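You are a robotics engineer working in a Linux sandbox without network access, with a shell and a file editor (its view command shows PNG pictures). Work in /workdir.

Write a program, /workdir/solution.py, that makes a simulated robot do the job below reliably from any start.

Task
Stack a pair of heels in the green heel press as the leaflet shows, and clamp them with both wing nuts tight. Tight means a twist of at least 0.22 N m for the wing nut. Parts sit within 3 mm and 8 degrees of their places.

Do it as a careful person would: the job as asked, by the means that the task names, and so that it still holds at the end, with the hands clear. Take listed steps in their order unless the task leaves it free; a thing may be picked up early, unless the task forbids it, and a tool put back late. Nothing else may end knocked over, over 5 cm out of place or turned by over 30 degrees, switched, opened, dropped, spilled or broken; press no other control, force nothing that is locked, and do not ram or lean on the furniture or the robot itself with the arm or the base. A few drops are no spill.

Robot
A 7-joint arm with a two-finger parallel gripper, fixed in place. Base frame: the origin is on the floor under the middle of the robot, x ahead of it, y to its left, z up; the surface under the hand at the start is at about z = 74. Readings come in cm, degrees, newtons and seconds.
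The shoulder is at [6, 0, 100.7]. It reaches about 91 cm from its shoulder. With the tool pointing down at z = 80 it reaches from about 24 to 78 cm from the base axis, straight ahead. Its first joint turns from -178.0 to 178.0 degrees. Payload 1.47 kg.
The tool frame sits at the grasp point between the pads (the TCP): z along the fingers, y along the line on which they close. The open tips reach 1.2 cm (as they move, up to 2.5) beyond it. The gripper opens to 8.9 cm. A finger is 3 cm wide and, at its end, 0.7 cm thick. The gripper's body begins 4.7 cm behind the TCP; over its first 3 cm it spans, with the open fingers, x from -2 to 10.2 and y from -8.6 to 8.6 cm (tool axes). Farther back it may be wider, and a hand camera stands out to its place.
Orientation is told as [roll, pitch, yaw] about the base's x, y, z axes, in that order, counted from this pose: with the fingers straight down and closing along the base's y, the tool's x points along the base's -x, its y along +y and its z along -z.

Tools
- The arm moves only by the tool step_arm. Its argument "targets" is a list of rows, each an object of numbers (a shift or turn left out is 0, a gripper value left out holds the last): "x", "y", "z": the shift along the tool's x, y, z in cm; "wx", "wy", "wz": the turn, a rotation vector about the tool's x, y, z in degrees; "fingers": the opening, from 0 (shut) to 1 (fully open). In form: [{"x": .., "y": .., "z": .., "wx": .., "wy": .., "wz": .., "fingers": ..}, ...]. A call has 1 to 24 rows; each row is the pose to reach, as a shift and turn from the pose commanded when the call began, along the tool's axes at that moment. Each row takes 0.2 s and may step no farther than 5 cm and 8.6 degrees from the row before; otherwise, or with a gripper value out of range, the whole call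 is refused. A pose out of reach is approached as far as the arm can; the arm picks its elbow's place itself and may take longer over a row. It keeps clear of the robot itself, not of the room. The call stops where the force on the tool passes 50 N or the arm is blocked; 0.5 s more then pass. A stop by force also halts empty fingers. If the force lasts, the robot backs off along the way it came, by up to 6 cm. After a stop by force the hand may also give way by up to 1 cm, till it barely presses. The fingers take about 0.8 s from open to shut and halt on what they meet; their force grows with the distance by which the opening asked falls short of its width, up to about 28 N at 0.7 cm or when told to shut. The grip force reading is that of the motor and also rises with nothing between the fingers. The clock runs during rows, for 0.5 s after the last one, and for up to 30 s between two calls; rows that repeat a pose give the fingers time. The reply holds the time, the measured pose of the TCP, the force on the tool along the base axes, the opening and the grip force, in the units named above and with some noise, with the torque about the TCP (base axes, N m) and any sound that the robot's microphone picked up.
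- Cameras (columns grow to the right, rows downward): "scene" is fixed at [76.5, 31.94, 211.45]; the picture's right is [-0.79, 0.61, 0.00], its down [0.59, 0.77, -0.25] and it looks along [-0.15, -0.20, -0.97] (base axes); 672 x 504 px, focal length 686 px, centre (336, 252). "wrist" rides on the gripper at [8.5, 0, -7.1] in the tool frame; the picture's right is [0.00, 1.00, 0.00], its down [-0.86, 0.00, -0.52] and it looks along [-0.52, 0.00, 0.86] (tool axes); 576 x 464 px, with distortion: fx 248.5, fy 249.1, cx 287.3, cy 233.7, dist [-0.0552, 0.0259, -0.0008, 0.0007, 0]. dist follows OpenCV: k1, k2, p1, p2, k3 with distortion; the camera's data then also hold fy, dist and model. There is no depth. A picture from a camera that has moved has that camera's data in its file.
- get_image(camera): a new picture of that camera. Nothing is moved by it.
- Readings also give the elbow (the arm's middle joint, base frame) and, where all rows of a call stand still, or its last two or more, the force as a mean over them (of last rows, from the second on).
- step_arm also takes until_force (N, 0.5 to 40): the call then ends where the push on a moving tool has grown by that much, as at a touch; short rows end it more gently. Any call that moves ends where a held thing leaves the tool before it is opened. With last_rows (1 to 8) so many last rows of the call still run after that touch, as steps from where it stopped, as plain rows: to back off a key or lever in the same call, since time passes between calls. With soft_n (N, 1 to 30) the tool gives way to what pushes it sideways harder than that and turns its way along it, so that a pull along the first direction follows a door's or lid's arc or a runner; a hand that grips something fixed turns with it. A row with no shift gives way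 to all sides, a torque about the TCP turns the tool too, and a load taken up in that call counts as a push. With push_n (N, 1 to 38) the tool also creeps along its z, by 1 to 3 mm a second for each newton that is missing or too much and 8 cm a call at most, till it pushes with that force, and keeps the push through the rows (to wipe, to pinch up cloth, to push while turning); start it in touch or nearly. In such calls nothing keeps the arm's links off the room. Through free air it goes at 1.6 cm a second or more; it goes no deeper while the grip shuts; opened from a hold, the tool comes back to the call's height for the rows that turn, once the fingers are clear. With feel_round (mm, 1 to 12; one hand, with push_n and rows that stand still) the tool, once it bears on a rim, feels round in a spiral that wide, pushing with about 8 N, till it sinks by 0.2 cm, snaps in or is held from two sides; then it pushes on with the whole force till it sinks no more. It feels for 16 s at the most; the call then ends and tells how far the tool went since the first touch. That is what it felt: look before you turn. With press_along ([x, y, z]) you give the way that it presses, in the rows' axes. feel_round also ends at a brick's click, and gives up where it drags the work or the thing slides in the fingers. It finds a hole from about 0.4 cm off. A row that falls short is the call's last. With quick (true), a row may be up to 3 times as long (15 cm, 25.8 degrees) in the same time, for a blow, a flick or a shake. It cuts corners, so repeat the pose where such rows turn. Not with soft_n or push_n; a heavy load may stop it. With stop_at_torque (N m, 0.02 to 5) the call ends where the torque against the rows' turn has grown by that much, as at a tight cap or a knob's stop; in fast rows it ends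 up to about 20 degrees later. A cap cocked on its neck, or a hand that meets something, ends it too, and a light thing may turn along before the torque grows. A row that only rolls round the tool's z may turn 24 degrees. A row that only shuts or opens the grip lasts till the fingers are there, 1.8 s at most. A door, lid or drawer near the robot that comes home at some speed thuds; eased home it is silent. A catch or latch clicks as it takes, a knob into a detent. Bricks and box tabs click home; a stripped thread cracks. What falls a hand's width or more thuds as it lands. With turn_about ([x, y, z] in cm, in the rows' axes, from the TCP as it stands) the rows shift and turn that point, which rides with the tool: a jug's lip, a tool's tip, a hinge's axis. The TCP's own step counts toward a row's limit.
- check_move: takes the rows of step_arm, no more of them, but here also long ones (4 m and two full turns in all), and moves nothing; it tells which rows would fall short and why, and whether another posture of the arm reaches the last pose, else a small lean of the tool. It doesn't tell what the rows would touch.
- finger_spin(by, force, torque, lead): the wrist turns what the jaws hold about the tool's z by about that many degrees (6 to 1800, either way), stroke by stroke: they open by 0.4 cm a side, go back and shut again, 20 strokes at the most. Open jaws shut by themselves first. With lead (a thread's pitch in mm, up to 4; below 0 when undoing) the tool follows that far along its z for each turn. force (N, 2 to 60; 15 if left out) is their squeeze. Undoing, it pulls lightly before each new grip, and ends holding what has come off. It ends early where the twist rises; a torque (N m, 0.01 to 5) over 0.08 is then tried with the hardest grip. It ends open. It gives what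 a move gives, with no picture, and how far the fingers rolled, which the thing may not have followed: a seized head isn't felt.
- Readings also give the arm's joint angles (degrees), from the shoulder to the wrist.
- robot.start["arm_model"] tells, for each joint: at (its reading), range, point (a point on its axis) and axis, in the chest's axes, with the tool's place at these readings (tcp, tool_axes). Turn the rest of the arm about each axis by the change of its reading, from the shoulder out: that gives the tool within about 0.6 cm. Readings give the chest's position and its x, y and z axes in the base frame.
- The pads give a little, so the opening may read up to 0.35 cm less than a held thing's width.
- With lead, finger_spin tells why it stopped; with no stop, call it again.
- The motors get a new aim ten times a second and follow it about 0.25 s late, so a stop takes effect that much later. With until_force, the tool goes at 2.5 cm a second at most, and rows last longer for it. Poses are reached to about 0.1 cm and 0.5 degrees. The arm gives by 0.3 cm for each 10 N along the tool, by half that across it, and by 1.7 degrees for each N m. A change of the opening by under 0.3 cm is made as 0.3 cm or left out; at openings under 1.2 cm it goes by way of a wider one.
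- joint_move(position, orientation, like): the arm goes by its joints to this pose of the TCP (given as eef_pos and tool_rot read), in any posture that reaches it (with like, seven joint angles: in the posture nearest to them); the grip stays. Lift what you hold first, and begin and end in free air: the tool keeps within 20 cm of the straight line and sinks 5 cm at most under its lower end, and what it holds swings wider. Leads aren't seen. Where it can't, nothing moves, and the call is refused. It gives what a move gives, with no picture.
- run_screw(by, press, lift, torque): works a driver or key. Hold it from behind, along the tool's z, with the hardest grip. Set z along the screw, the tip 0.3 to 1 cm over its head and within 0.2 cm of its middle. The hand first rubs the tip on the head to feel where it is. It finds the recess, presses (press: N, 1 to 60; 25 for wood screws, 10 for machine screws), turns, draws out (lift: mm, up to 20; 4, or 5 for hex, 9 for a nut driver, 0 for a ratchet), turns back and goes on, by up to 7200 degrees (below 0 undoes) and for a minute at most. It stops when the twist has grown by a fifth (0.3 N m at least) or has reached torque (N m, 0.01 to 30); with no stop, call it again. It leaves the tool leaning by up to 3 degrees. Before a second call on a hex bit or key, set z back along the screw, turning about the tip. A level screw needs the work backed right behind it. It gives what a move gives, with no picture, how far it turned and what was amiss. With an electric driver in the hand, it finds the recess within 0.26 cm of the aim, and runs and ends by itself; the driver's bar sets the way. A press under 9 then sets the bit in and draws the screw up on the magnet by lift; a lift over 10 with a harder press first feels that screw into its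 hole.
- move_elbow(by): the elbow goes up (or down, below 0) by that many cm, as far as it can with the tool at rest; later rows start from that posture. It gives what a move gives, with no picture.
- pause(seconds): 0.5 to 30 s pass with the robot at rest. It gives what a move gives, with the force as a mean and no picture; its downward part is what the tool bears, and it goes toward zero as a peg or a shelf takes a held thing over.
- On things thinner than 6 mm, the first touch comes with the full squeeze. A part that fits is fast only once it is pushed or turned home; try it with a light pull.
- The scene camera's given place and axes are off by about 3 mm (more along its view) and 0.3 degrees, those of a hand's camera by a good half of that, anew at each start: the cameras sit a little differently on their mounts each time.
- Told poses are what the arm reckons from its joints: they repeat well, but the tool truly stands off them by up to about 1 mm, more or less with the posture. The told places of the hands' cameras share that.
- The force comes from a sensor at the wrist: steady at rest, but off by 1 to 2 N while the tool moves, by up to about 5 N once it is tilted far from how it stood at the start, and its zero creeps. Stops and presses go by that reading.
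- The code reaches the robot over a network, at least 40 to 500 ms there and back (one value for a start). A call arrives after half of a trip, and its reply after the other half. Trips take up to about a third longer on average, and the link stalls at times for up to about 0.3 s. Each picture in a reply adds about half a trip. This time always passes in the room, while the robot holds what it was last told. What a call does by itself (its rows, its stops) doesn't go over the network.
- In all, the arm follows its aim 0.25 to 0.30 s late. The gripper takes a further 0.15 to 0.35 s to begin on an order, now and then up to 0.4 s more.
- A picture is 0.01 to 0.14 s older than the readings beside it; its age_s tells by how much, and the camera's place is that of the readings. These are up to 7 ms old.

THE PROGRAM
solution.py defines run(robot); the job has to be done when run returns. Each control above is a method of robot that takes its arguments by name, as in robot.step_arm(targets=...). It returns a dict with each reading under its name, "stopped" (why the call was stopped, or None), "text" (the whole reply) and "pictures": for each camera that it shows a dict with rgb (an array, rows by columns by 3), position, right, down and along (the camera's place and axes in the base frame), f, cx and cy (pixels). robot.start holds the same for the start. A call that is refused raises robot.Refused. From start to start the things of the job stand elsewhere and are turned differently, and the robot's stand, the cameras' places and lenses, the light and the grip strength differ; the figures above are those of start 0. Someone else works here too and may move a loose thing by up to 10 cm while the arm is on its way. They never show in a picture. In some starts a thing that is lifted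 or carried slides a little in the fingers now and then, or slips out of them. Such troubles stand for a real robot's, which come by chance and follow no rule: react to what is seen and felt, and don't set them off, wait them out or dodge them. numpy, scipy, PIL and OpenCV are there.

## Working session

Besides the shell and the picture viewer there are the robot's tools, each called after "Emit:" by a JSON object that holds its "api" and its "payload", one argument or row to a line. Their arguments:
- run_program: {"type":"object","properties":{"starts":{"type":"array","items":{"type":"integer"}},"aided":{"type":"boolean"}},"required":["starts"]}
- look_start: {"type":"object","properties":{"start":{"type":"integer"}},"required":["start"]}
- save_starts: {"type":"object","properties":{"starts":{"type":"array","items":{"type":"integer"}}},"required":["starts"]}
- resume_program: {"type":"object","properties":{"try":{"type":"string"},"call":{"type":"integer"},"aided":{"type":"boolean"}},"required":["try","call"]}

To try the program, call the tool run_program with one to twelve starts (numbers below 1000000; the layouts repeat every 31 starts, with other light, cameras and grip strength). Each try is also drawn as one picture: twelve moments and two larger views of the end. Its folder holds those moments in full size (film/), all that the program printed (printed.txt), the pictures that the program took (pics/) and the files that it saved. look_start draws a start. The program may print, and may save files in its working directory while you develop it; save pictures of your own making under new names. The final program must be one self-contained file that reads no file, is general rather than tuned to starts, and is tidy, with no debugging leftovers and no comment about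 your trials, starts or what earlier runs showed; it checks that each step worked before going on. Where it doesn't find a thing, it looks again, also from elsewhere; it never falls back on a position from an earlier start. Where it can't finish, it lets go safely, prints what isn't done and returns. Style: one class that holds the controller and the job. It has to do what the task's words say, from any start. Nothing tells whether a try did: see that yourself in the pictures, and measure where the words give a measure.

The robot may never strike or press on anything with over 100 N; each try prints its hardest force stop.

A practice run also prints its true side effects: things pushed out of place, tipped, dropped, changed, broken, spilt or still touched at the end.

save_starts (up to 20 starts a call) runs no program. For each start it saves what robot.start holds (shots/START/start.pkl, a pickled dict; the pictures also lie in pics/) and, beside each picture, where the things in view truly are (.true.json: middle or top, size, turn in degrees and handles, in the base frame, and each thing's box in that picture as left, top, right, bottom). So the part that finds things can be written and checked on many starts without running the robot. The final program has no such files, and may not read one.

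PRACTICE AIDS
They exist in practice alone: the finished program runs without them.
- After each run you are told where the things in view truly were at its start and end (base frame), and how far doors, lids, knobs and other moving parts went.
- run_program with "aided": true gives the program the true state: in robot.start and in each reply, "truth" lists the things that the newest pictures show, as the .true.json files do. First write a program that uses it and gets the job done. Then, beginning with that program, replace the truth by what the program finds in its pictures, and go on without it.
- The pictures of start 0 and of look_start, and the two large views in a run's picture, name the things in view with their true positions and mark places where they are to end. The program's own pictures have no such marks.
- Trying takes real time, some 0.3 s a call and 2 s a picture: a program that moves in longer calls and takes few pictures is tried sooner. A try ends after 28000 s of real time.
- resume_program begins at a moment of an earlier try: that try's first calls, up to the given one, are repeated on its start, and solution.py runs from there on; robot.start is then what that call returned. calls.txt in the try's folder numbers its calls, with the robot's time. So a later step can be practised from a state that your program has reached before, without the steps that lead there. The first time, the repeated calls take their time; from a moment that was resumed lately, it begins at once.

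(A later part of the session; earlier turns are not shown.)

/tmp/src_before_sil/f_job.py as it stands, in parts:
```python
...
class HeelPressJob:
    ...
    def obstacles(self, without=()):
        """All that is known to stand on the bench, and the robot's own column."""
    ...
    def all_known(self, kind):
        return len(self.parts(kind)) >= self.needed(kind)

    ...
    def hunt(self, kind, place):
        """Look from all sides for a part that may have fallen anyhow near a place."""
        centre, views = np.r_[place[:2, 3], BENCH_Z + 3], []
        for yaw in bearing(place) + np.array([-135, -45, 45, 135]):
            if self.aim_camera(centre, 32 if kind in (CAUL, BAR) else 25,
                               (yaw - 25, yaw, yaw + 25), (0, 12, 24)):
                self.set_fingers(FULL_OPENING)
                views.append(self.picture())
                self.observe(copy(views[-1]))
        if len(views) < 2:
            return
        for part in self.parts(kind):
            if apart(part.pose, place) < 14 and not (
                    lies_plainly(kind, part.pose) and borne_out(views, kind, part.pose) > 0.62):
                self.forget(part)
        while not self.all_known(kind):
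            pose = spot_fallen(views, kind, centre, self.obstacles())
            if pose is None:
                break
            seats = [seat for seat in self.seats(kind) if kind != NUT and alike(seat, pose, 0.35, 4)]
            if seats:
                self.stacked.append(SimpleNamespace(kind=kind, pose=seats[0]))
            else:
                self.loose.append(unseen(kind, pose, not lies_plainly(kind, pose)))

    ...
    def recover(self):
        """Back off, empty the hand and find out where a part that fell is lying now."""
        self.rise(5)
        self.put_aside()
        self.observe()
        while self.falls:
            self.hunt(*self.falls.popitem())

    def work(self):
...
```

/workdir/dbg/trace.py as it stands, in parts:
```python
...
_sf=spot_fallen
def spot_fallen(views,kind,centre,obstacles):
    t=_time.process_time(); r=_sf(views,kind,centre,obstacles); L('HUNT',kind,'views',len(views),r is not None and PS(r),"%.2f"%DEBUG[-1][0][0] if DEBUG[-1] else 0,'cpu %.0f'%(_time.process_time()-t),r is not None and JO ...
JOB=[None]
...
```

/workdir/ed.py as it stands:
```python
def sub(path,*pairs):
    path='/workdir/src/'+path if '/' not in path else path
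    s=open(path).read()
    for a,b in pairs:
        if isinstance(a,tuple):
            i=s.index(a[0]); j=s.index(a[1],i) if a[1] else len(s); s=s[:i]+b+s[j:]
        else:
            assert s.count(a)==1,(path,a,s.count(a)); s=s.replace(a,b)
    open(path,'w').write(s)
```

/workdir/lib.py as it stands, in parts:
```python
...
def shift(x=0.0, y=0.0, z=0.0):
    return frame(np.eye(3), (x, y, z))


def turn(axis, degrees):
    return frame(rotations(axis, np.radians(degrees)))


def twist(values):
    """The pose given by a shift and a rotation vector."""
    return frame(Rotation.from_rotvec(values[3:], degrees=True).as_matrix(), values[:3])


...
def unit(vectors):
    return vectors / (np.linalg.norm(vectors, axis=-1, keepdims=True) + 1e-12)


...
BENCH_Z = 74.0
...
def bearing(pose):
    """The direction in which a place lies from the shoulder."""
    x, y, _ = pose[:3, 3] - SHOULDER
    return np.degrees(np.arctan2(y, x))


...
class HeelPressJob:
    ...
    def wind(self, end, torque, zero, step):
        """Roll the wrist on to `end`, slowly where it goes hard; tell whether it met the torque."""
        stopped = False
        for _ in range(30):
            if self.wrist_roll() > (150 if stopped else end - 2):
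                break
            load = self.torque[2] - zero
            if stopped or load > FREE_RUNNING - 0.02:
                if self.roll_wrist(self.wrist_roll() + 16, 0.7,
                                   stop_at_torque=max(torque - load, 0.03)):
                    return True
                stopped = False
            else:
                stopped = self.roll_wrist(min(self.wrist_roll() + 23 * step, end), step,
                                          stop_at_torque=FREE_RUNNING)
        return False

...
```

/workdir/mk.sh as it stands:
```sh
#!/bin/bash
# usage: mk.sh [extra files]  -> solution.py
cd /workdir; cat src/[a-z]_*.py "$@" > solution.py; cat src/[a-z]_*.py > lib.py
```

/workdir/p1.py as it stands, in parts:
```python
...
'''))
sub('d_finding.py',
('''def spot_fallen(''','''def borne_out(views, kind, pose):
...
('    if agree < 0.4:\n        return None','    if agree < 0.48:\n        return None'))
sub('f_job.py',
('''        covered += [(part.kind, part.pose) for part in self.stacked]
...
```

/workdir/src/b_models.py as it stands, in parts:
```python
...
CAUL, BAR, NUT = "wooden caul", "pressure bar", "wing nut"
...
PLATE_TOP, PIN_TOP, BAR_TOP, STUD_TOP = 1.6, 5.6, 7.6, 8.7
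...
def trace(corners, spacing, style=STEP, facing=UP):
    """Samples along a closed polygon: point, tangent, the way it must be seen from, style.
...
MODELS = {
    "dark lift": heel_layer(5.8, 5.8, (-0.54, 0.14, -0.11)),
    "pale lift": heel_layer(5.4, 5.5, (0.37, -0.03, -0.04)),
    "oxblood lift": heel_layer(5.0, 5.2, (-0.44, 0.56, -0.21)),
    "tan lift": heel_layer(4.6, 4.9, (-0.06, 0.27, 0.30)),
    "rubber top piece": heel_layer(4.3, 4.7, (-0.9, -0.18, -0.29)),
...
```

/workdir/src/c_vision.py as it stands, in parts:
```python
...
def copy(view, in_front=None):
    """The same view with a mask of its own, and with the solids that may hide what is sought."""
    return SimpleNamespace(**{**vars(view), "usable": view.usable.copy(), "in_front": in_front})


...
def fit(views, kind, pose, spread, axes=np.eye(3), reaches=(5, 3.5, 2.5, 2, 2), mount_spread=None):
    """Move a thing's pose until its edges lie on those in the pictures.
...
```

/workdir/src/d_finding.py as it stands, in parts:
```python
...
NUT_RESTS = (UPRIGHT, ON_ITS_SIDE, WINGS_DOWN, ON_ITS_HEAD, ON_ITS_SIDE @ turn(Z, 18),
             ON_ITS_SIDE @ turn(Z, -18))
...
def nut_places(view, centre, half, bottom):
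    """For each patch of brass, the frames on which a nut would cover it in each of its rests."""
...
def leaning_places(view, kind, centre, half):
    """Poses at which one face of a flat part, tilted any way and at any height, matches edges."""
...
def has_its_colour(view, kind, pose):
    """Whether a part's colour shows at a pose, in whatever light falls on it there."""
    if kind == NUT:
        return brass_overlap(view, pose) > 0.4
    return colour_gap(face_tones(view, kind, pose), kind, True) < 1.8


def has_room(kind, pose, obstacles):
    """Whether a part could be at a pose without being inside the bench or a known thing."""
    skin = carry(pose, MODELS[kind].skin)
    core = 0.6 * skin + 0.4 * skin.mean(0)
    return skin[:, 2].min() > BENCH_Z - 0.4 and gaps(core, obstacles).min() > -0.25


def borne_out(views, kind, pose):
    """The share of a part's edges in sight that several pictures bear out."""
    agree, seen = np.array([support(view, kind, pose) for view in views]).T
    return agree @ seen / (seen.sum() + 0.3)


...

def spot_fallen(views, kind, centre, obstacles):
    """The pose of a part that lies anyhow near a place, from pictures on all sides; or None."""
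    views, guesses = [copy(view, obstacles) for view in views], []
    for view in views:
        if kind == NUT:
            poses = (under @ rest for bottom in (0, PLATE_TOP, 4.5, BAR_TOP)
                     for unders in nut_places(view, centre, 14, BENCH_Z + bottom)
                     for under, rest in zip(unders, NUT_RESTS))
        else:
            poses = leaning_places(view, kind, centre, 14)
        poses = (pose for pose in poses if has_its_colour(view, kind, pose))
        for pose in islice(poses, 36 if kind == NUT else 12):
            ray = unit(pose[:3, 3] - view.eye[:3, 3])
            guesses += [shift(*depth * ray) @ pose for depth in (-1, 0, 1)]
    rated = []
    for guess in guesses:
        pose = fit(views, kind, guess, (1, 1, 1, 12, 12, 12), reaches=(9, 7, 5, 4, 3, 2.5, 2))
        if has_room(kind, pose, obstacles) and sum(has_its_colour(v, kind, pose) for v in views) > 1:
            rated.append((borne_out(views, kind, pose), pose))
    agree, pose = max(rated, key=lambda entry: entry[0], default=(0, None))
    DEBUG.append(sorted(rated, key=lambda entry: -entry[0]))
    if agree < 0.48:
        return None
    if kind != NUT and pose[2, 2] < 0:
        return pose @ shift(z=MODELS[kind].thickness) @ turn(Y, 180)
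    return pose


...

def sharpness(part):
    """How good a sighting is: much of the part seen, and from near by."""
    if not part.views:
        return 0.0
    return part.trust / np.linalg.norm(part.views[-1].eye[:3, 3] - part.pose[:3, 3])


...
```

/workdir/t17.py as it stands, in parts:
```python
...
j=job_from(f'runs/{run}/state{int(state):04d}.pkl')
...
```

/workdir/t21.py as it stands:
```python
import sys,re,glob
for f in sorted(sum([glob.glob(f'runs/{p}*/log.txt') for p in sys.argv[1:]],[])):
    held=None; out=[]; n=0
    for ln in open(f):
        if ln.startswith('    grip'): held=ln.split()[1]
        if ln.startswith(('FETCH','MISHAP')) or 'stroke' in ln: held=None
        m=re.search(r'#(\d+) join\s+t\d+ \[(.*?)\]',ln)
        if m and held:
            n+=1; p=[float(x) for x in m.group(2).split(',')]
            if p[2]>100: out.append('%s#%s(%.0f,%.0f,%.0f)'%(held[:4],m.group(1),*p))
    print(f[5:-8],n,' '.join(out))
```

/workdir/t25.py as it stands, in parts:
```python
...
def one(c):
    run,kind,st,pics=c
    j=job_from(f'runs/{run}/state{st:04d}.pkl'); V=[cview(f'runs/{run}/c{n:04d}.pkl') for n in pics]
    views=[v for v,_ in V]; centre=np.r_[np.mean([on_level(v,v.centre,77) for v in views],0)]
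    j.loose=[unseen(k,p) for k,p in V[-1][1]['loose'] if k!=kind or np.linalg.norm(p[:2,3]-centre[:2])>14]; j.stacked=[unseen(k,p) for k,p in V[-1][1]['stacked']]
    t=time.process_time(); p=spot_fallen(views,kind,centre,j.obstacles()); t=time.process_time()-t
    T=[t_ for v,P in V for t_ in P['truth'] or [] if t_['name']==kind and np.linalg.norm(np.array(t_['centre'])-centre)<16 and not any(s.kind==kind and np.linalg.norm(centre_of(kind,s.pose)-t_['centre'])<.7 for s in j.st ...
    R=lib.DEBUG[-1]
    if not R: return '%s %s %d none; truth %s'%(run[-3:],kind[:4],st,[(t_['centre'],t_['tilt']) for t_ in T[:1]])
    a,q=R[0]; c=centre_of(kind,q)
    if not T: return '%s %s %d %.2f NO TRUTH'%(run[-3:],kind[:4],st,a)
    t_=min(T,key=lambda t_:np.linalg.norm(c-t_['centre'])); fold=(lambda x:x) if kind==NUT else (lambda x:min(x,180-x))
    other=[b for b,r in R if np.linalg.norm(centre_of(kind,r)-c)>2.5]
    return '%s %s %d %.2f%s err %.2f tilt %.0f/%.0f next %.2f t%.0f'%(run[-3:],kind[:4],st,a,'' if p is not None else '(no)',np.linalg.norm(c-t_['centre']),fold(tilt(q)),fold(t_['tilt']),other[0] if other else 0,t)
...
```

```bash
cd /workdir && cat > /tmp/e5.py <<'EOF'
import sys; sys.path.insert(0,'/workdir')
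from ed import sub
sub('d_finding.py',
(('def spot_fallen(','def sharpness('),'''def fallen_places(view, kind, centre):
    """Rough poses of a part that lies anyhow near a place, as one picture suggests them."""
    if kind == NUT:
        poses = (under @ rest for bottom in (0, PLATE_TOP, 4.5, BAR_TOP)
                 for unders in nut_places(view, centre, 14, BENCH_Z + bottom)
                 for under, rest in zip(unders, NUT_RESTS))
    else:
        poses = leaning_places(view, kind, centre, 14)
    poses = (pose for pose in poses if has_its_colour(view, kind, pose))
    return [shift(*depth * unit(pose[:3, 3] - view.eye[:3, 3])) @ pose
            for pose in islice(poses, 32 if kind == NUT else 10) for depth in (-0.6, 0.6)]


def spot_fallen(views, kind, centre, obstacles, chance):
    """The pose of a part that lies anyhow near a place, from pictures on all sides; or None."""
    views = [copy(view, obstacles) for view in views]

    def rated(guess):
        pose = fit(views, kind, guess, (1, 1, 1, 12, 12, 12), reaches=(9, 7, 5, 4, 3, 2.5, 2))
        coloured = sum(has_its_colour(view, kind, pose) for view in views) > 1
        sound = coloured and has_room(kind, pose, obstacles)
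        return SimpleNamespace(pose=pose, agree=borne_out(views, kind, pose) if sound else 0)

    found = [rated(guess) for view in views for guess in fallen_places(view, kind, centre)]
    for index, jolt in enumerate(chance.normal(0, (0.6, 0.6, 0.4, 12, 12, 25), (60, 6))):
        found.sort(key=lambda entry: -entry.agree)
        if not found or found[0].agree > 0.7:
            break
        found.append(rated(found[index % 3 % len(found)].pose @ twist(jolt)))
    best = max(found, key=lambda entry: entry.agree, default=None)
    DEBUG.append(sorted([(e.agree, e.pose) for e in found], key=lambda entry: -entry[0]))
    if best is None or best.agree < 0.48:
        return None
    if kind != NUT and best.pose[2, 2] < 0:
        return best.pose @ shift(z=MODELS[kind].thickness) @ turn(Y, 180)
    return best.pose


DEBUG = []


'''))
sub('f_job.py',
('spot_fallen(views, kind, centre, self.obstacles())','spot_fallen(views, kind, centre, self.obstacles(), self.chance)'),
('for yaw in bearing(place) + np.array([-135, -45, 45, 135]):','for yaw in bearing(place) + self.chance.uniform(-30, 30) + np.array([-135, -45, 45, 135]):'))
sub('/workdir/dbg/trace.py',
('def spot_fallen(views,kind,centre,obstacles):','def spot_fallen(views,kind,*a):'),('_sf(views,kind,centre,obstacles)','_sf(views,kind,*a)'))
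sub('/workdir/t25.py',('j.obstacles());','j.obstacles(),j.chance);'))
sub('/workdir/t17.py',('j.obstacles());','j.obstacles(),j.chance);'))
EOF
python /tmp/e5.py; ./mk.sh dbg/trace.py; export OMP_NUM_THREADS=1 OPENBLAS_NUM_THREADS=1; time python t25.py '.' | sed 's/ err / e/g; s/ tilt / /g; s/ next / n/g; s/   */  /g' | paste - - 
```

```text
100 oxbl 139 0.76 e0.14 28/27 n0.00 t3  100 oxbl 185 0.77 e0.19 1/0 n0.00 t3	100 oxbl 232 0.80 e0.23 21/20 n0.00 t4  100 oxbl 254 0.82 e0.14 23/21 n0.00 t4
100 oxbl 277 0.81 e0.18 26/24 n0.33 t4  101 dark 79 0.73 e0.23 2/0 n0.29 t8	101 pale 207 0.80 e0.29 15/14 n0.34 t7  101 oxbl 277 0.80 e0.19 27/25 n0.00 t3
101 tan  327 0.85 e0.22 35/34 n0.00 t3  101 rubb 402 0.70 e0.20 57/56 n0.22 t6	101 rubb 468 0.73 e0.26 2/0 n0.31 t5  103 dark 57 0.76 e0.09 2/0 n0.28 t7
103 pale 144 0.82 e0.11 14/14 n0.60 t9  103 pale 210 0.84 e0.12 11/11 n0.36 t8	104 rubb 328 0.76 e0.16 21/18 n0.34 t10  105 pale 125 0.84 e0.18 1/0 n0.36 t7
105 oxbl 231 0.78 e0.13 38/37 n0.00 t5  106 dark 59 0.73 e0.14 2/0 n0.38 t11	106 oxbl 205 0.81 e0.22 27/26 n0.00 t6  106 tan  279 0.86 e0.22 38/37 n0.00 t7
106 tan  297 0.86 e0.20 37/37 n0.37 t7  106 rubb 405 0.66 e0.21 65/65 n0.36 t13	106 rubb 427 0.67 e0.14 49/48 n0.29 t14  106 rubb 447 0.47(no) e2.25 88/49 n0.47 t14
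106 rubb 470 0.68 e0.19 42/41 n0.33 t15  107 pale 155 0.80 e0.15 13/13 n0.32 t11	107 oxbl 205 0.85 e0.17 30/28 n0.00 t4  107 wood 411 0.80 e0.15 0/0 n0.41 t26
107 wing 699 0.64 e0.17 180/180 n0.00 t18  108 dark 36 0.67 e0.08 90/90 n0.30 t19	108 dark 58 0.62 e0.10 90/90 n0.26 t19  108 dark 182 0.67 e0.16 90/90 n0.27 t19
108 pale 268 0.72 e0.15 13/12 n0.35 t12  108 tan  403 0.73 e0.06 13/13 n0.00 t7	108 rubb 473 0.52 e0.20 9/0 n0.27 t15  108 rubb 505 0.34(no) e7.50 78/62 n0.22 t15
108 rubb 546 0.66 e0.08 63/62 n0.24 t15  108 rubb 558 0.50 e0.24 63/62 n0.29 t16	111 dark 78 0.73 e0.22 1/0 n0.28 t11  111 oxbl 210 0.70 e0.16 1/0 n0.00 t11
111 rubb 347 0.76 e0.19 3/0 n0.72 t8  111 rubb 413 0.72 e0.18 21/19 n0.24 t9	111 wing 571 0.59 e0.11 120/120 n0.00 t18  111 wing 624 0.66 e0.21 55/55 n0.00 t24
112 dark 38 0.75 e0.17 1/0 n0.33 t10  112 pale 131 0.83 e0.19 23/22 n0.41 t11	112 pale 205 0.73 e0.17 6/6 n0.36 t12  112 oxbl 305 0.77 e0.19 24/24 n0.00 t4
112 rubb 465 0.68 e0.15 1/0 n0.37 t18  112 pres 545 0.78 e0.09 2/0 n0.00 t24	112 wing 813 0.80 e0.14 0/0 n0.00 t17  113 dark 59 0.71 e0.13 1/0 n0.33 t10
113 oxbl 191 0.66 e0.13 2/0 n0.31 t12  113 wing 418 0.63 e0.22 180/180 n0.00 t26	
real	5m17.310s
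user	10m4.196s
sys	0m4.237s
```

```bash
cd /workdir && cat > /tmp/e6.py <<'EOF'
import sys; sys.path.insert(0,'/workdir')
from ed import sub
sub('f_job.py',
('''            self.hunt(*self.falls.popitem())
''','''            kind, place = self.falls.popitem()
            self.hunt(kind, place)
            if not self.all_known(kind):
                self.hunt(kind, place)
'''))
EOF
python /tmp/e6.py; ./mk.sh dbg/trace.py; python -c "import lib"
```

```text
(no output)
```

Emit:
{"api": "run_program", "payload": {
  "starts": [140,145,147,148,149,151,152,153],
  "aided": true
}}

```text
start 140: the program ran to its end; ended at 1455 s after 669 calls; force stops 0; side effects: none; picture: runs/036_start140/film.png
truly, at the start (base frame, cm): dark lift middle [74.6, -8.7, 74.4], turned 135.0 degrees; dark lift middle [38.4, -4.7, 74.4], turned -84.0 degrees; pale lift middle [45.8, 23.4, 74.4], turned 93.0 degrees; pale lift middle [82.6, 23.5, 74.4], turned -139.0 degrees; oxblood lift middle [40.7, 3.2, 74.4], turned -15.0 degrees; oxblood lift middle [80.8, 11.2, 74.4], turned 16.0 degrees; tan lift middle [53.7, 10.5, 74.4], turned -141.0 degrees; tan lift middle [34.9, 17.3, 74.4], turned 107.0 degrees; rubber top piece middle [89.2, 0.4, 74.4], turned 24.0 degrees; rubber top piece middle [55.8, 21.8, 74.4], turned -27.0 degrees; wooden caul middle [62.3, 23.0, 75.2], turned 19.0 degrees; pressure bar middle [57.0, -12.3, 75.6], turned 180.0 degrees; wing nut middle [76.1, 0.0, 74.8], turned 144.0 degrees; wing nut middle [34.3, -12.1, 75.2], turned 175.0 degrees; leaflet middle [57.0, -24.6, 87.3], turned 180.0 degrees; bar rest middle [57.0, -9.0, 74.6], turned 180.0 degrees
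truly, at the end (base frame, cm): dark lift middle [53.0, 3.0, 76.0], turned 180.0 degrees; dark lift middle [61.0, 3.1, 76.0], turned 179.0 degrees; pale lift middle [53.0, 3.1, 76.8], turned 180.0 degrees; pale lift middle [61.0, 3.1, 76.8], turned 179.0 degrees; oxblood lift middle [61.0, 3.3, 77.6], turned 179.0 degrees; oxblood lift middle [53.0, 3.4, 77.6], turned 179.0 degrees; tan lift middle [53.0, 3.4, 78.4], turned 180.0 degrees; tan lift middle [60.9, 3.4, 78.4], turned 180.0 degrees; rubber top piece middle [53.0, 3.5, 79.2], turned 180.0 degrees; rubber top piece middle [61.0, 3.6, 79.2], turned 180.0 degrees; wooden caul middle [57.0, 3.5, 80.2], turned 0.0 degrees; pressure bar middle [57.0, 3.5, 81.2], turned 180.0 degrees; wing nut middle [46.5, 3.5, 82.7], turned 160.0 degrees; wing nut middle [67.5, 3.5, 82.7], turned -63.0 degrees; bar rest middle [57.0, -9.0, 74.6], turned 180.0 degrees; leaflet middle [57.0, -24.6, 87.3], turned 180.0 degrees
Trying again: the fingers met something beside the dark lift.
Trying again: the fingers missed the pressure bar.

start 145: the program ran to its end; ended at 1397 s after 659 calls; force stops 0; side effects: none; picture: runs/036_start145/film.png
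truly, at the start (base frame, cm): dark lift middle [52.4, -59.1, 74.4], turned -41.0 degrees; dark lift middle [10.6, -33.6, 74.4], turned -67.0 degrees; pale lift middle [37.7, -32.3, 74.4], turned -156.0 degrees; pale lift middle [46.3, -38.7, 74.4], turned 151.0 degrees; oxblood lift middle [24.6, -33.7, 74.4], turned -42.0 degrees; oxblood lift middle [54.1, -49.4, 74.4], turned -71.0 degrees; tan lift middle [49.7, -24.3, 74.4], turned -137.0 degrees; tan lift middle [28.7, -22.8, 74.4], turned 147.0 degrees; rubber top piece middle [50.7, -70.4, 74.4], turned -127.0 degrees; rubber top piece middle [33.8, -11.1, 74.4], turned 144.0 degrees; wooden caul middle [21.3, -23.0, 74.6], turned 56.0 degrees; pressure bar middle [33.0, -60.2, 75.6], turned 138.0 degrees; wing nut middle [58.5, -42.4, 74.8], turned 43.0 degrees; wing nut middle [15.0, -44.3, 75.2], turned 165.0 degrees
truly, at the end (base frame, cm): dark lift middle [32.6, -42.4, 76.0], turned 133.0 degrees; dark lift middle [38.2, -48.1, 76.0], turned 134.0 degrees; pale lift middle [38.4, -48.0, 76.8], turned 136.0 degrees; pale lift middle [32.7, -42.3, 76.8], turned 133.0 degrees; oxblood lift middle [38.5, -47.9, 77.6], turned 136.0 degrees; oxblood lift middle [32.8, -42.2, 77.6], turned 133.0 degrees; tan lift middle [32.9, -42.1, 78.4], turned 133.0 degrees; tan lift middle [38.6, -47.7, 78.4], turned 136.0 degrees; rubber top piece middle [33.0, -42.0, 79.2], turned 133.0 degrees; rubber top piece middle [38.6, -47.6, 79.2], turned 136.0 degrees; wooden caul middle [35.8, -44.9, 80.2], turned 135.0 degrees; pressure bar middle [35.8, -44.9, 81.2], turned 135.0 degrees; wing nut middle [43.2, -52.3, 82.7], turned 73.0 degrees; wing nut middle [28.3, -37.5, 82.7], turned -113.0 degrees; bar rest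 middle [35.2, -57.8, 74.6], turned 138.0 degrees; leaflet middle [15.9, -64.7, 87.3], turned 135.0 degrees
Trying again: the dark lift slipped out of the fingers.
Trying again: the rubber top piece slipped out of the fingers.

start 147: the program ran to its end; ended at 1621 s after 761 calls; force stops 0; side effects: none; picture: runs/036_start147/film.png
truly, at the start (base frame, cm): dark lift middle [11.6, -73.4, 74.4], turned -148.0 degrees; dark lift middle [-7.4, -26.1, 74.4], turned -56.0 degrees; pale lift middle [12.3, -34.4, 74.4], turned 81.0 degrees; pale lift middle [13.1, -45.3, 74.4], turned 3.0 degrees; oxblood lift middle [25.1, -24.6, 74.4], turned -91.0 degrees; oxblood lift middle [-5.4, -64.8, 74.4], turned -29.0 degrees; tan lift middle [28.8, -49.5, 74.4], turned 131.0 degrees; tan lift middle [29.6, -41.2, 74.4], turned -25.0 degrees; rubber top piece middle [15.7, -58.8, 74.4], turned -28.0 degrees; rubber top piece middle [1.4, -26.4, 74.4], turned 128.0 degrees; wooden caul middle [7.4, -29.0, 75.4], turned 127.0 degrees; pressure bar middle [-11.8, -50.3, 75.6], turned 88.0 degrees; wing nut middle [2.0, -76.6, 74.8], turned 95.0 degrees; wing nut middle [-16.2, -20.4, 74.8], turned 61.0 degrees; leaflet middle [-24.6, -47.0, 87.3], turned 90.0 degrees; bar rest middle [-8.5, -50.4, 74.6], turned 88.0 degrees
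truly, at the end (base frame, cm): dark lift middle [3.0, -43.0, 76.0], turned 90.0 degrees; dark lift middle [3.0, -51.0, 76.0], turned 89.0 degrees; pale lift middle [3.1, -43.0, 76.8], turned 90.0 degrees; pale lift middle [3.2, -51.0, 76.8], turned 90.0 degrees; oxblood lift middle [3.3, -42.9, 77.6], turned 90.0 degrees; oxblood lift middle [3.3, -51.0, 77.6], turned 90.0 degrees; tan lift middle [3.4, -43.1, 78.4], turned 90.0 degrees; tan lift middle [3.5, -51.0, 78.4], turned 90.0 degrees; rubber top piece middle [3.5, -43.0, 79.2], turned 90.0 degrees; rubber top piece middle [3.5, -51.0, 79.2], turned 90.0 degrees; wooden caul middle [3.5, -47.0, 80.2], turned 90.0 degrees; pressure bar middle [3.4, -47.0, 81.2], turned 90.0 degrees; wing nut middle [3.5, -57.5, 82.8], turned 145.0 degrees; wing nut middle [3.5, -36.5, 82.6], turned 10.0 degrees; bar rest middle [-8.5, -50.4, 74.6], turned 88.0 degrees; leaflet middle [-24.6, -47.0, 87.3], turned 90.0 degrees

start 148: the program ran to its end; ended at 1586 s after 802 calls; force stops 0; side effects: none; picture: runs/036_start148/film.png
truly, at the start (base frame, cm): dark lift middle [57.4, -0.5, 74.4], turned 163.0 degrees; dark lift middle [72.9, -35.5, 74.4], turned -4.0 degrees; pale lift middle [53.1, -26.5, 74.4], turned 8.0 degrees; pale lift middle [66.8, 1.5, 74.4], turned -91.0 degrees; oxblood lift middle [36.9, -23.7, 74.4], turned 87.0 degrees; oxblood lift middle [36.1, -0.5, 74.4], turned 121.0 degrees; tan lift middle [53.4, -13.1, 74.4], turned -167.0 degrees; tan lift middle [65.2, -37.3, 74.4], turned -91.0 degrees; rubber top piece middle [54.5, 7.8, 74.4], turned 13.0 degrees; rubber top piece middle [45.8, -39.2, 74.4], turned -160.0 degrees; wooden caul middle [41.9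, -4.2, 74.6], turned 67.0 degrees; pressure bar middle [76.4, -11.8, 75.6], turned -90.0 degrees; wing nut middle [74.8, 5.5, 74.8], turned 101.0 degrees; wing nut middle [53.2, -42.9, 74.8], turned -81.0 degrees
truly, at the end (base frame, cm): dark lift middle [62.1, -14.0, 76.0], turned -90.0 degrees; dark lift middle [62.1, -22.0, 76.0], turned -90.0 degrees; pale lift middle [61.9, -22.0, 76.8], turned -90.0 degrees; pale lift middle [61.9, -14.0, 76.8], turned -90.0 degrees; oxblood lift middle [61.8, -22.0, 77.6], turned -90.0 degrees; oxblood lift middle [61.7, -13.9, 77.6], turned -90.0 degrees; tan lift middle [61.6, -14.0, 78.4], turned -90.0 degrees; tan lift middle [61.6, -22.0, 78.4], turned -91.0 degrees; rubber top piece middle [61.4, -22.0, 79.2], turned -92.0 degrees; rubber top piece middle [61.5, -14.0, 79.2], turned -90.0 degrees; wooden caul middle [61.6, -18.0, 80.2], turned 90.0 degrees; pressure bar middle [61.5, -18.0, 81.2], turned 90.0 degrees; wing nut middle [61.5, -7.5, 82.7], turned -57.0 degrees; wing nut middle [61.5, -28.5, 82.7], turned 84.0 degrees; bar rest middle [73.1, -11.8, 74.6], turned -90.0 degrees; leaflet middle [89.6, -18.0, 87.3], turned -90.0 degrees
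Trying again: the oxblood lift slipped out of the fingers.
Trying again: the rubber top piece slipped out of the fingers.
Trying again: the wing nut slipped out of the fingers.
Trying again: the wing nut slipped out of the fingers.

start 149: the program ran to its end; ended at 1475 s after 675 calls; force stops 0; side effects: none; picture: runs/036_start149/film.png
truly, at the start (base frame, cm): dark lift middle [57.1, -0.6, 74.4], turned 83.0 degrees; dark lift middle [69.4, -43.3, 74.4], turned -52.0 degrees; pale lift middle [42.1, -37.4, 74.4], turned 59.0 degrees; pale lift middle [39.0, -13.1, 74.4], turned -79.0 degrees; oxblood lift middle [63.8, -52.7, 74.4], turned 163.0 degrees; oxblood lift middle [53.5, -34.1, 74.4], turned 77.0 degrees; tan lift middle [46.6, -14.1, 74.4], turned 16.0 degrees; tan lift middle [51.8, -49.8, 74.4], turned -60.0 degrees; rubber top piece middle [76.2, -1.7, 74.4], turned 27.0 degrees; rubber top piece middle [40.6, -47.5, 74.4], turned 72.0 degrees; wooden caul middle [62.3, -2.6, 74.6], turned 74.0 degrees; pressure bar middle [77.3, -28.0, 75.6], turned -90.0 degrees; wing nut middle [72.3, -15.2, 74.8], turned -31.0 degrees; wing nut middle [71.6, -53.8, 74.8], turned -71.0 degrees
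truly, at the end (base frame, cm): dark lift middle [62.1, -32.0, 76.0], turned -90.0 degrees; dark lift middle [62.0, -24.0, 76.0], turned -90.0 degrees; pale lift middle [61.9, -32.0, 76.8], turned -90.0 degrees; pale lift middle [61.9, -24.0, 76.8], turned -90.0 degrees; oxblood lift middle [61.8, -31.9, 77.6], turned -90.0 degrees; oxblood lift middle [61.7, -23.9, 77.6], turned -90.0 degrees; tan lift middle [61.6, -24.0, 78.4], turned -90.0 degrees; tan lift middle [61.6, -32.0, 78.4], turned -90.0 degrees; rubber top piece middle [61.5, -32.0, 79.2], turned -90.0 degrees; rubber top piece middle [61.4, -24.0, 79.2], turned -90.0 degrees; wooden caul middle [61.5, -28.0, 80.2], turned -90.0 degrees; pressure bar middle [61.6, -28.0, 81.2], turned 90.0 degrees; wing nut middle [61.5, -17.5, 82.7], turned 108.0 degrees; wing nut middle [61.5, -38.5, 82.7], turned 90.0 degrees; bar rest middle [74.0, -28.0, 74.6], turned -90.0 degrees; leaflet middle [89.6, -28.0, 87.3], turned -90.0 degrees

start 151: the program ran to its end; ended at 1623 s after 757 calls; force stops 0; side effects: none; picture: runs/036_start151/film.png
truly, at the start (base frame, cm): dark lift middle [48.3, 31.5, 74.4], turned -128.0 degrees; dark lift middle [25.9, -3.4, 74.4], turned -132.0 degrees; pale lift middle [44.6, 18.7, 74.4], turned -136.0 degrees; pale lift middle [61.5, 32.5, 74.4], turned 171.0 degrees; oxblood lift middle [35.2, 11.6, 74.4], turned 179.0 degrees; oxblood lift middle [72.1, 11.4, 74.4], turned -89.0 degrees; tan lift middle [69.3, 31.7, 74.4], turned 157.0 degrees; tan lift middle [26.3, 9.4, 74.4], turned 43.0 degrees; rubber top piece middle [72.2, 1.7, 74.4], turned 129.0 degrees; rubber top piece middle [64.2, -0.6, 74.4], turned 56.0 degrees; wooden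 caul middle [52.7, 19.0, 75.1], turned -11.0 degrees; pressure bar middle [52.0, -7.3, 75.6], turned 180.0 degrees; wing nut middle [80.2, -5.3, 74.8], turned -137.0 degrees; wing nut middle [35.6, -3.0, 74.8], turned 15.0 degrees
truly, at the end (base frame, cm): dark lift middle [48.0, 8.1, 76.0], turned -179.0 degrees; dark lift middle [55.9, 8.0, 76.0], turned 180.0 degrees; pale lift middle [56.1, 8.2, 76.8], turned 180.0 degrees; pale lift middle [48.1, 8.2, 76.8], turned -179.0 degrees; oxblood lift middle [48.0, 8.3, 77.6], turned -179.0 degrees; oxblood lift middle [56.1, 8.3, 77.6], turned 180.0 degrees; tan lift middle [56.1, 8.5, 78.4], turned 180.0 degrees; tan lift middle [48.0, 8.5, 78.4], turned -179.0 degrees; rubber top piece middle [48.0, 8.6, 79.2], turned -179.0 degrees; rubber top piece middle [56.0, 8.6, 79.2], turned -179.0 degrees; wooden caul middle [52.0, 8.5, 80.2], turned 0.0 degrees; pressure bar middle [52.0, 8.5, 81.2], turned 0.0 degrees; wing nut middle [62.5, 8.5, 82.7], turned 131.0 degrees; wing nut middle [41.5, 8.5, 82.7], turned -45.0 degrees; bar rest middle [52.0, -4.0, 74.6], turned -180.0 degrees; leaflet middle [52.0, -19.6, 87.3], turned 180.0 degrees
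Trying again: the pale lift is no longer where it was.
Trying again: the tan lift slipped out of the fingers.
Trying again: the pressure bar slipped out of the fingers.
Trying again: the fingers missed the pressure bar.
Trying again: the pressure bar slipped out of the fingers.
Trying again: the fingers missed the wing nut.

start 152: the program ran to its end; ended at 1473 s after 648 calls; force stops 0; side effects: none; picture: runs/036_start152/film.png
truly, at the start (base frame, cm): dark lift middle [74.2, -6.7, 74.4], turned -27.0 degrees; dark lift middle [26.6, 11.7, 74.4], turned -24.0 degrees; pale lift middle [38.7, 4.3, 74.4], turned -13.0 degrees; pale lift middle [72.4, 9.0, 74.4], turned 92.0 degrees; oxblood lift middle [32.3, -9.9, 74.4], turned -120.0 degrees; oxblood lift middle [49.9, 16.3, 74.4], turned 39.0 degrees; tan lift middle [58.6, 7.0, 74.4], turned 13.0 degrees; tan lift middle [35.1, 14.4, 74.4], turned -27.0 degrees; rubber top piece middle [70.2, -16.8, 74.4], turned 7.0 degrees; rubber top piece middle [50.6, 6.0, 74.4], turned 169.0 degrees; wooden caul middle [43.7, 8.2, 75.4], turned 142.0 degrees; pressure bar middle [51.7, -20.0, 75.6], turned 178.0 degrees; wing nut middle [67.7, 0.9, 74.8], turned 15.0 degrees; wing nut middle [29.2, -3.2, 74.8], turned -1.0 degrees; bar rest middle [51.8, -16.7, 74.6], turned 178.0 degrees; leaflet middle [56.1, -34.1, 87.3], turned 178.0 degrees
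truly, at the end (base frame, cm): dark lift middle [48.0, -7.0, 76.0], turned 179.0 degrees; dark lift middle [56.0, -7.0, 76.0], turned 179.0 degrees; pale lift middle [48.0, -6.8, 76.8], turned 179.0 degrees; pale lift middle [56.0, -6.9, 76.8], turned 179.0 degrees; oxblood lift middle [56.0, -6.7, 77.6], turned 180.0 degrees; oxblood lift middle [48.0, -6.7, 77.6], turned 179.0 degrees; tan lift middle [56.0, -6.5, 78.4], turned 179.0 degrees; tan lift middle [48.0, -6.5, 78.4], turned 179.0 degrees; rubber top piece middle [56.0, -6.5, 79.2], turned 180.0 degrees; rubber top piece middle [48.0, -6.5, 79.2], turned 179.0 degrees; wooden caul middle [51.9, -6.5, 80.2], turned -180.0 degrees; pressure bar middle [52.0, -6.5, 81.2], turned 0.0 degrees; wing nut middle [62.5, -6.5, 82.7], turned 118.0 degrees; wing nut middle [41.5, -6.5, 82.7], turned 110.0 degrees; bar rest middle [51.8, -16.7, 74.6], turned 178.0 degrees; leaflet middle [56.1, -34.1, 87.3], turned 178.0 degrees
Trying again: the fingers missed the dark lift.

start 153: the program ran to its end; ended at 1344 s after 682 calls; force stops 0; side effects: none; picture: runs/036_start153/film.png
truly, at the start (base frame, cm): dark lift middle [52.1, 10.6, 74.4], turned -134.0 degrees; dark lift middle [73.3, -10.3, 74.4], turned -76.0 degrees; pale lift middle [38.4, 12.2, 74.4], turned -35.0 degrees; pale lift middle [67.6, 27.4, 74.4], turned 112.0 degrees; oxblood lift middle [50.6, -7.5, 74.4], turned -2.0 degrees; oxblood lift middle [40.3, 0.2, 74.4], turned 120.0 degrees; tan lift middle [31.7, 21.6, 74.4], turned 66.0 degrees; tan lift middle [62.6, -12.7, 74.4], turned -157.0 degrees; rubber top piece middle [68.6, 40.3, 74.4], turned -66.0 degrees; rubber top piece middle [43.8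, 39.0, 74.4], turned -33.0 degrees; wooden caul middle [41.2, 1.3, 75.4], turned -7.0 degrees; pressure bar middle [76.4, 14.5, 75.6], turned -88.0 degrees; wing nut middle [55.0, 25.7, 74.8], turned -83.0 degrees; wing nut middle [83.9, -13.9, 74.8], turned -156.0 degrees; right toe half middle [49.2, 50.9, 76.2], turned -90.0 degrees
truly, at the end (base frame, cm): dark lift middle [62.1, 8.0, 76.0], turned -91.0 degrees; dark lift middle [62.0, 16.0, 76.0], turned -90.0 degrees; pale lift middle [61.9, 16.1, 76.8], turned -90.0 degrees; pale lift middle [61.8, 8.0, 76.8], turned -90.0 degrees; oxblood lift middle [61.8, 16.0, 77.6], turned -90.0 degrees; oxblood lift middle [61.8, 8.0, 77.6], turned -90.0 degrees; tan lift middle [61.5, 16.1, 78.4], turned -90.0 degrees; tan lift middle [61.5, 8.1, 78.4], turned -90.0 degrees; rubber top piece middle [61.4, 8.1, 79.2], turned -90.0 degrees; rubber top piece middle [61.4, 16.1, 79.2], turned -90.0 degrees; wooden caul middle [61.5, 12.1, 80.2], turned 90.0 degrees; pressure bar middle [61.5, 12.0, 81.2], turned -90.0 degrees; wing nut middle [61.5, 22.5, 82.7], turned -34.0 degrees; wing nut middle [61.5, 1.5, 82.7], turned -53.0 degrees; bar rest middle [73.1, 14.4, 74.6], turned -88.0 degrees; leaflet middle [89.6, 12.0, 87.3], turned -90.0 degrees
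```

```bash
cd /workdir; grep -E "stroke|MISHAP|feel" runs/036_start147/log.txt | sed 's/  stroke //' | tr '\n' ';' | cut -c1-4000; echo; grep -c REFUSED runs/036*/log.txt | tr '\n' ' '; python t21.py 036; ls runs/036_start147 | grep -v "pkl" ; cat runs/036_start147/printed.txt
```

```text
      #174 step (3, {}) {'push_n': 6, 'feel_round': 3, 'press_along': [0.019197442399689787, 0.008724927303661544, 0.9997776422029332]} t355 [3.32, -42.93, 79.51] [0.2, 0.2, 89.1] F[-0.4, -0.3, 0.2] T[-0.01, -0.03, -0.01] w5.21 stopped in row 3: it sank and bears again, or is held from two sides; ;  feel [0.05, 0.12, 0.01] dz -2.19 stopped in row 3: it sank and bears again, or is held from t;      #240 step (3, {}) {'push_n': 6, 'feel_round': 3, 'press_along': [0.00872653549837406, -0.012216535649290348, 0.9998872955663181]} t468 [3.5, -43.11, 81.23] [0.3, -0.4, 89.8] F[0.1, 0.2, 0.8] T[-0.02, -0.02, 0.0] w4.68 stopped in row 3: it sank and bears again, or is held from two sides; ;  feel [-0.03, 0.22, -0.72] dz -0.78 stopped in row 3: it sank and bears again, or is held from t;      #261 step (3, {}) {'push_n': 6, 'feel_round': 3, 'press_along': [0.019197442399689794, 0.003490008130480343, 0.9998096209021794]} t503 [3.46, -51.14, 81.29] [-0.1, -1.0, 89.7] F[-0.3, 0.6, 0.9] T[0.03, -0.04, 0.0] w4.68 stopped in row 3: it sank and bears again, or is held from two sides; ;  feel [-0.04, 0.13, -0.7] dz -0.70 stopped in row 3: it sank and bears again, or is held from t;      #359 step (3, {}) {'push_n': 6, 'feel_round': 3, 'press_along': [0.027921638723569002, 0.0034892904627375695, 0.9996040250734572]} t663 [3.46, -36.64, 85.08] [-0.7, -1.3, -119.3] F[0.0, -0.5, -0.2] T[0.0, 0.0, 0.0] w1.68 stopped in row 3: it sank and bears again, or is held from two sides; ;  feel [0.02, 0.03, -0.34] dz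 -0.36 stopped in row 3: it sank and bears again, or is held from t;      #424 step (3, {}) {'push_n': 6, 'feel_round': 3, 'press_along': [0.027921638723568995, -0.010467701325118211, 0.999555305783506]} t791 [3.43, -57.6, 85.08] [-0.2, -1.2, -118.0] F[0.1, 0.2, 0.1] T[0.05, 0.02, 0.01] w1.68 stopped in row 3: it sank and bears again, or is held from two sides; ;  feel [-0.01, 0.01, -0.29] dz -0.33 stopped in row 3: it sank and bears again, or is held from t;x3 T0.42 gap 0.681->0.616 False;x3 T0.42 gap 0.616->0.553 False;x3 T0.42 gap 0.553->0.491 False;x3 T0.42 gap 0.491->0.428 False;x3 T0.42 gap 0.428->0.366 False;x3 T0.42 gap 0.366->0.304 False;x3 T0.42 gap 0.304->0.241 False;x3 T0.42 gap 0.241->0.179 False;x3 T0.42 gap 0.179->0.136 False;x3 T0.42 gap 0.136->0.114 False;x3 T0.42 gap 0.114->0.132 False;x3 T0.42 gap 0.132->0.115 False;x3 T0.42 gap 0.115->0.132 False;x3 T0.42 gap 0.132->0.114 False;x3 T0.42 gap 0.114->0.132 False;x3 T0.42 gap 0.132->0.114 False;x3 T0.42 gap 0.114->0.132 False;x3 T0.42 gap 0.132->0.115 False;x3 T0.42 gap 0.115->0.132 False;x3 T0.42 gap 0.132->0.115 False;x3 T0.42 gap 0.115->0.111 True;x3 T0.42 gap 0.681->0.615 False;x3 T0.42 gap 0.615->0.553 False;x3 T0.42 gap 0.553->0.490 False;x3 T0.42 gap 0.490->0.428 False;x3 T0.42 gap 0.428->0.366 False;x3 T0.42 gap 0.366->0.303 False;x3 T0.42 gap 0.303->0.241 False;x3 T0.42 gap 0.241->0.178 False;x3 T0.42 gap 0.178->0.116 False;x3 T0.42 gap 0.116->0.053 False;x3 T0.20 gap 0.053->0.033 False;x3 T0.20 gap 0.111->0.108 True;x3 T0.20 gap 0.108->0.106 True;x3 T0.20 gap 0.033->0.012 False;x3 T0.20 gap 0.012->-0.009 False;x3 T0.20 gap 0.106->0.105 True;x3 T0.20 gap 0.105->0.105 True;x3 T0.20 gap -0.009->-0.031 False;x3 T0.20 gap -0.031->-0.042 True;x3 T0.20 gap 0.105->0.105 True;x3 T0.42 gap 0.105->0.104 True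;x3 T0.42 gap -0.042->-0.064 False;x3 T0.42 gap -0.064->-0.067 True;x3 T0.42 gap 0.104->0.104 True;x3 T0.42 gap 0.104->0.104 True;x3 T0.42 gap -0.067->-0.067 True;

runs/036_start140/log.txt:0 runs/036_start145/log.txt:3 runs/036_start147/log.txt:0 runs/036_start148/log.txt:0 runs/036_start149/log.txt:0 runs/036_start151/log.txt:0 runs/036_start152/log.txt:0 runs/036_start153/log.txt:0 036_start140 38 
036_start145 40 rubb#273(50,-70,103) rubb#289(43,-33,106) rubb#290(43,-32,111)
036_start147 38 
036_start148 47 
036_start149 42 
036_start151 43 
036_start152 37 
036_start153 42 
bare.png
calls.txt
film
film.png
log.txt
pics
printed.txt
solution.py
```

```bash
cd /workdir && grep -n "gap 0.241->0.179" runs/036_start147/log.txt | head -1; sed -n '/gap 0.241->0.179/,/gap 0.115->0.132/p' runs/036_start147/log.txt | head -42 | sed "s/  */ /g; s/stop_at_torque/sat/; s/stopped in row/row/; s/: the torque against.*//; s/'//g" | cut -c1-190; grep "^press" runs/036_start147/log.txt | cut -c1-150; grep -c REFUSED runs/036_start147/log.txt; grep "grip wing" runs/036_start147/log.txt | tail -4
```

```text
567:  stroke x3 T0.42 gap 0.241->0.179 False
 stroke x3 T0.42 gap 0.241->0.179 False
 #473 step (9, {wz: -189.65}) t913 [3.35, -57.62, 84.56] [-0.3, 0.0, 167.2] F[0.7, -0.1, -0.3] T[0.02, 0.09, 0.0] w5.76 
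 #474 step (2, {x: 0.05, y: 0.04, z: -0.07, wx: -0.3, wz: 0.22}) t915 [3.33, -57.71, 84.61] [0.1, 0.3, 166.8] F[0.2, -0.1, -0.1] T[0.02, 0.03, 0.01] w5.76 
 #475 step (1, {fingers: 0.0}) t917 [3.35, -57.55, 84.54] [-0.1, 0.3, 166.8] F[0.4, 3.2, 0.3] T[0.06, 0.02, 0.02] w1.60 
 #476 step (16, {wz: 189.44}) {sat: 0.09} t920 [3.48, -57.55, 84.54] [0.0, -0.4, 42.0] F[0.3, 1.2, -0.2] T[0.05, 0.06, -0.1] w1.60 row 12: the torque grew by the amount asked; the commanded 
 #477 step (23, {wz: 16.0}) {sat: np.float64(0.53)} t925 [3.51, -57.54, 84.54] [-0.1, -0.4, 26.8] F[0.3, 0.2, -0.3] T[-0.02, 0.03, 0.2] w1.63 
 #478 step (23, {wz: 16.0}) {sat: np.float64(0.22999999999999998)} t930 [3.5, -57.57, 84.54] [0.1, -0.2, 10.6] F[-0.1, -0.5, -0.3] T[-0.01, 0.01, 0.13] w1.68 
 #479 step (23, {wz: 16.0}) {sat: np.float64(0.3)} t936 [3.54, -57.59, 84.52] [0.1, -0.1, -5.7] F[1.0, -2.9, -0.3] T[-0.08, 0.04, -0.01] w1.63 
 #480 step (2, {wz: 16.75}) {sat: 0.09} t937 [3.44, -57.58, 84.55] [-0.1, -0.1, -12.7] F[0.1, -0.8, -0.3] T[0.0, 0.04, -0.16] w1.63 row 2: the torque grew by the amount asked; the commanded 
 #481 step (23, {wz: 16.0}) {sat: np.float64(0.59)} t944 [3.44, -57.57, 84.54] [-0.2, -0.2, -25.5] F[0.1, 0.0, -0.1] T[0.0, 0.06, 0.11] w1.60 row 22: the torque grew by the amount asked; the
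 #482 step (12, {wz: -80.0}) t947 [3.45, -57.55, 84.53] [-0.2, 0.2, 54.2] F[-0.2, -0.4, -0.4] T[-0.02, 0.04, -0.04] w1.60 
 #483 step (1, {fingers: 0.65}) t950 [3.45, -57.55, 84.53] [-0.2, 0.2, 54.2] F[0.4, -0.3, -0.4] T[0.04, 0.08, 0.01] w5.76 
 stroke x3 T0.42 gap 0.179->0.136 False
 #484 step (1, {wz: 10.0}) t950 [3.41, -57.55, 84.55] [-0.3, 0.2, 44.3] F[0.3, -0.1, -0.1] T[0.02, 0.06, 0.02] w5.76 
 #485 step (2, {x: 0.1, y: -0.07, z: -0.08, wx: -0.3, wy: -0.2, wz: 0.15}) t952 [3.45, -57.65, 84.63] [0.2, -0.1, 44.4] F[0.2, 0.1, -0.3] T[0.0, 0.03, 0.01] w5.76 
 #486 step (1, {fingers: 0.0}) t953 [3.41, -57.61, 84.62] [0.3, -0.1, 44.4] F[0.0, 2.9, 0.7] T[0.02, 0.07, 0.02] w1.68 
 #487 step (6, {wz: 66.97}) {sat: 0.09} t955 [3.42, -57.6, 84.61] [0.3, -0.3, 33.8] F[0.2, 0.2, -0.3] T[0.04, 0.07, 0.11] w1.60 row 3: the torque grew by the amount asked; the commanded p
 #488 step (23, {wz: 16.0}) {sat: np.float64(0.38)} t960 [3.41, -57.56, 84.62] [0.1, -0.3, 18.0] F[0.5, 0.8, 0.3] T[0.01, 0.03, 0.15] w1.68 
 #489 step (23, {wz: 16.0}) {sat: np.float64(0.33999999999999997)} t965 [3.37, -57.57, 84.61] [0.2, -0.2, 1.8] F[0.4, -0.1, -0.2] T[0.0, 0.05, 0.05] w1.68 
 #490 step (3, {wz: 24.42}) {sat: 0.09} t967 [3.38, -57.59, 84.6] [0.4, -0.2, -12.8] F[0.4, -0.3, -0.2] T[0.06, 0.09, -0.21] w1.63 row 3: the torque grew by the amount asked; the commanded p
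 #491 step (23, {wz: 16.0}) {sat: np.float64(0.7)} t973 [3.41, -57.58, 84.61] [0.4, -0.2, -27.4] F[-0.2, 0.7, 0.4] T[0.05, 0.04, 0.6] w1.63 
 #492 step (1, {fingers: 0.65}) t974 [3.39, -57.56, 84.61] [0.5, -0.2, -28.6] F[0.5, -0.1, -0.2] T[0.01, 0.09, 0.01] w5.76 
 stroke x3 T0.42 gap 0.136->0.114 False
 #493 step (9, {wz: -191.18}) t977 [3.34, -57.55, 84.66] [-0.5, 0.0, 162.6] F[0.4, -0.1, -0.3] T[0.02, 0.06, 0.01] w5.76 
 #494 step (2, {x: 0.08, y: 0.1, z: 0.03, wx: -0.5}) t978 [3.41, -57.73, 84.58] [-0.1, 0.2, 162.6] F[0.5, -0.1, -0.2] T[0.01, 0.09, 0.0] w5.76 
 #495 step (1, {fingers: 0.0}) t980 [3.45, -57.6, 84.55] [-0.3, 0.1, 162.6] F[0.9, 2.9, 0.4] T[0.07, 0.03, -0.01] w1.63 
 #496 step (16, {wz: 185.13}) {sat: 0.09} t981 [3.5, -57.63, 84.55] [-0.2, 0.1, 152.8] F[1.2, -0.3, -0.2] T[0.01, 0.05, -0.18] w1.63 row 3: the torque grew by the amount asked; the commanded
 #497 step (23, {wz: 16.0}) {sat: np.float64(0.6599999999999999)} t985 [3.47, -57.61, 84.55] [-0.1, 0.0, 144.2] F[0.4, 0.3, -0.2] T[-0.02, 0.11, 0.25] w1.60 row 16: the torque grew by the am
 #498 step (12, {wz: -80.0}) t988 [3.45, -57.56, 84.54] [-0.3, 0.1, -136.4] F[0.5, 2.7, 0.5] T[0.02, 0.08, -0.12] w1.60 
 #499 step (1, {fingers: 0.65}) t990 [3.44, -57.58, 84.58] [-0.3, 0.0, -136.3] F[0.4, 0.1, -0.2] T[-0.01, 0.07, 0.01] w5.76 
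 stroke x3 T0.42 gap 0.114->0.132 False
 #500 step (9, {wz: 190.11}) t993 [3.42, -57.6, 84.54] [-0.1, -0.2, 33.4] F[0.5, -0.1, -0.1] T[0.02, 0.09, -0.01] w5.76 
 #501 step (2, {x: 0.06, y: -0.04, z: -0.09, wx: -0.1, wy: 0.2, wz: -0.15}) t994 [3.52, -57.68, 84.59] [0.1, 0.2, 33.7] F[0.2, 0.0, -0.2] T[0.01, 0.04, -0.01] w5.76 
 #502 step (1, {fingers: 0.0}) t996 [3.43, -57.6, 84.57] [0.2, 0.2, 33.6] F[-0.8, 2.3, 0.2] T[0.06, 0.09, 0.01] w1.68 
 #503 step (5, {wz: 56.15}) {sat: 0.09} t997 [3.42, -57.6, 84.57] [0.3, 0.2, 31.8] F[-0.1, 0.5, -0.1] T[0.06, 0.14, 0.04] w1.63 row 2: the torque grew by the amount asked; the commanded p
 #504 step (23, {wz: 16.0}) {sat: np.float64(0.49000000000000005)} t1002 [3.42, -57.59, 84.57] [0.1, 0.1, 16.1] F[0.3, -0.1, -0.2] T[0.02, 0.06, 0.14] w1.68 
 #505 step (23, {wz: 16.0}) {sat: np.float64(0.39)} t1008 [3.43, -57.59, 84.57] [0.2, 0.1, -0.2] F[0.4, 0.1, -0.4] T[-0.02, 0.05, 0.02] w1.68 
 #506 step (2, {wz: 22.36}) {sat: 0.09} t1009 [3.41, -57.58, 84.57] [0.1, 0.2, -12.0] F[-0.1, 0.2, -0.2] T[0.02, 0.07, -0.21] w1.63 row 2: the torque grew by the amount asked; the commanded 
 #507 step (23, {wz: 16.0}) {sat: np.float64(0.74)} t1015 [3.46, -57.58, 84.57] [-0.2, 0.2, -26.4] F[-0.4, -0.4, -0.4] T[0.02, 0.09, 0.53] w1.63 
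 #508 step (1, {fingers: 0.65}) t1016 [3.46, -57.58, 84.57] [-0.2, 0.1, -27.4] F[0.3, -0.1, -0.5] T[0.03, 0.07, 0.01] w5.80 
 stroke x3 T0.42 gap 0.132->0.115 False
 #509 step (9, {wz: -191.0}) t1019 [3.57, -57.61, 84.55] [-0.1, -0.2, 163.5] F[0.6, -0.1, -0.6] T[0.02, 0.09, 0.0] w5.80 
press (3.40 -47.17 74.01 y89.9 t0.0) mount [-0.03  0.08  0.06  0.05  0.25 -0.02] leaflets ['(-14.88 -47.38 74.01 y89.7 t0.0)', '(-15.16 -102.39 74.10 
0
    grip wing nut [-0.63  1.09  2.06] up [ 0.09 -1.    0.01] x [-0.97 -0.09 -0.24] shift 0.26 final False agree 0.90 err [-0.09 -0.08 -0.08] yaw 89/88.0 tilt 89/90
    grip wing nut [ 0.11 -0.1   3.12] up [-0.78 -0.   -0.62] x [-0.  1. -0.] shift 0.25 final True agree 0.71 err [-0.05 -0.12 -0.04] yaw 89/89.0 tilt 115/119
    grip wing nut [0.09 0.08 2.78] up [-0.02  0.01 -1.  ] x [-1.    0.    0.02] shift 0.17 final True agree 0.88 err [-0.02 -0.2   0.03] yaw 149/149.0 tilt 1/0
    grip wing nut [ 0.09 -0.01  2.7 ] up [-0.03  0.01 -1.  ] x [-1.    0.01  0.03] shift 0.15 final True agree 0.80 err [-0.04 -0.11  0.08] yaw -117/-117.0 tilt 1/1
```

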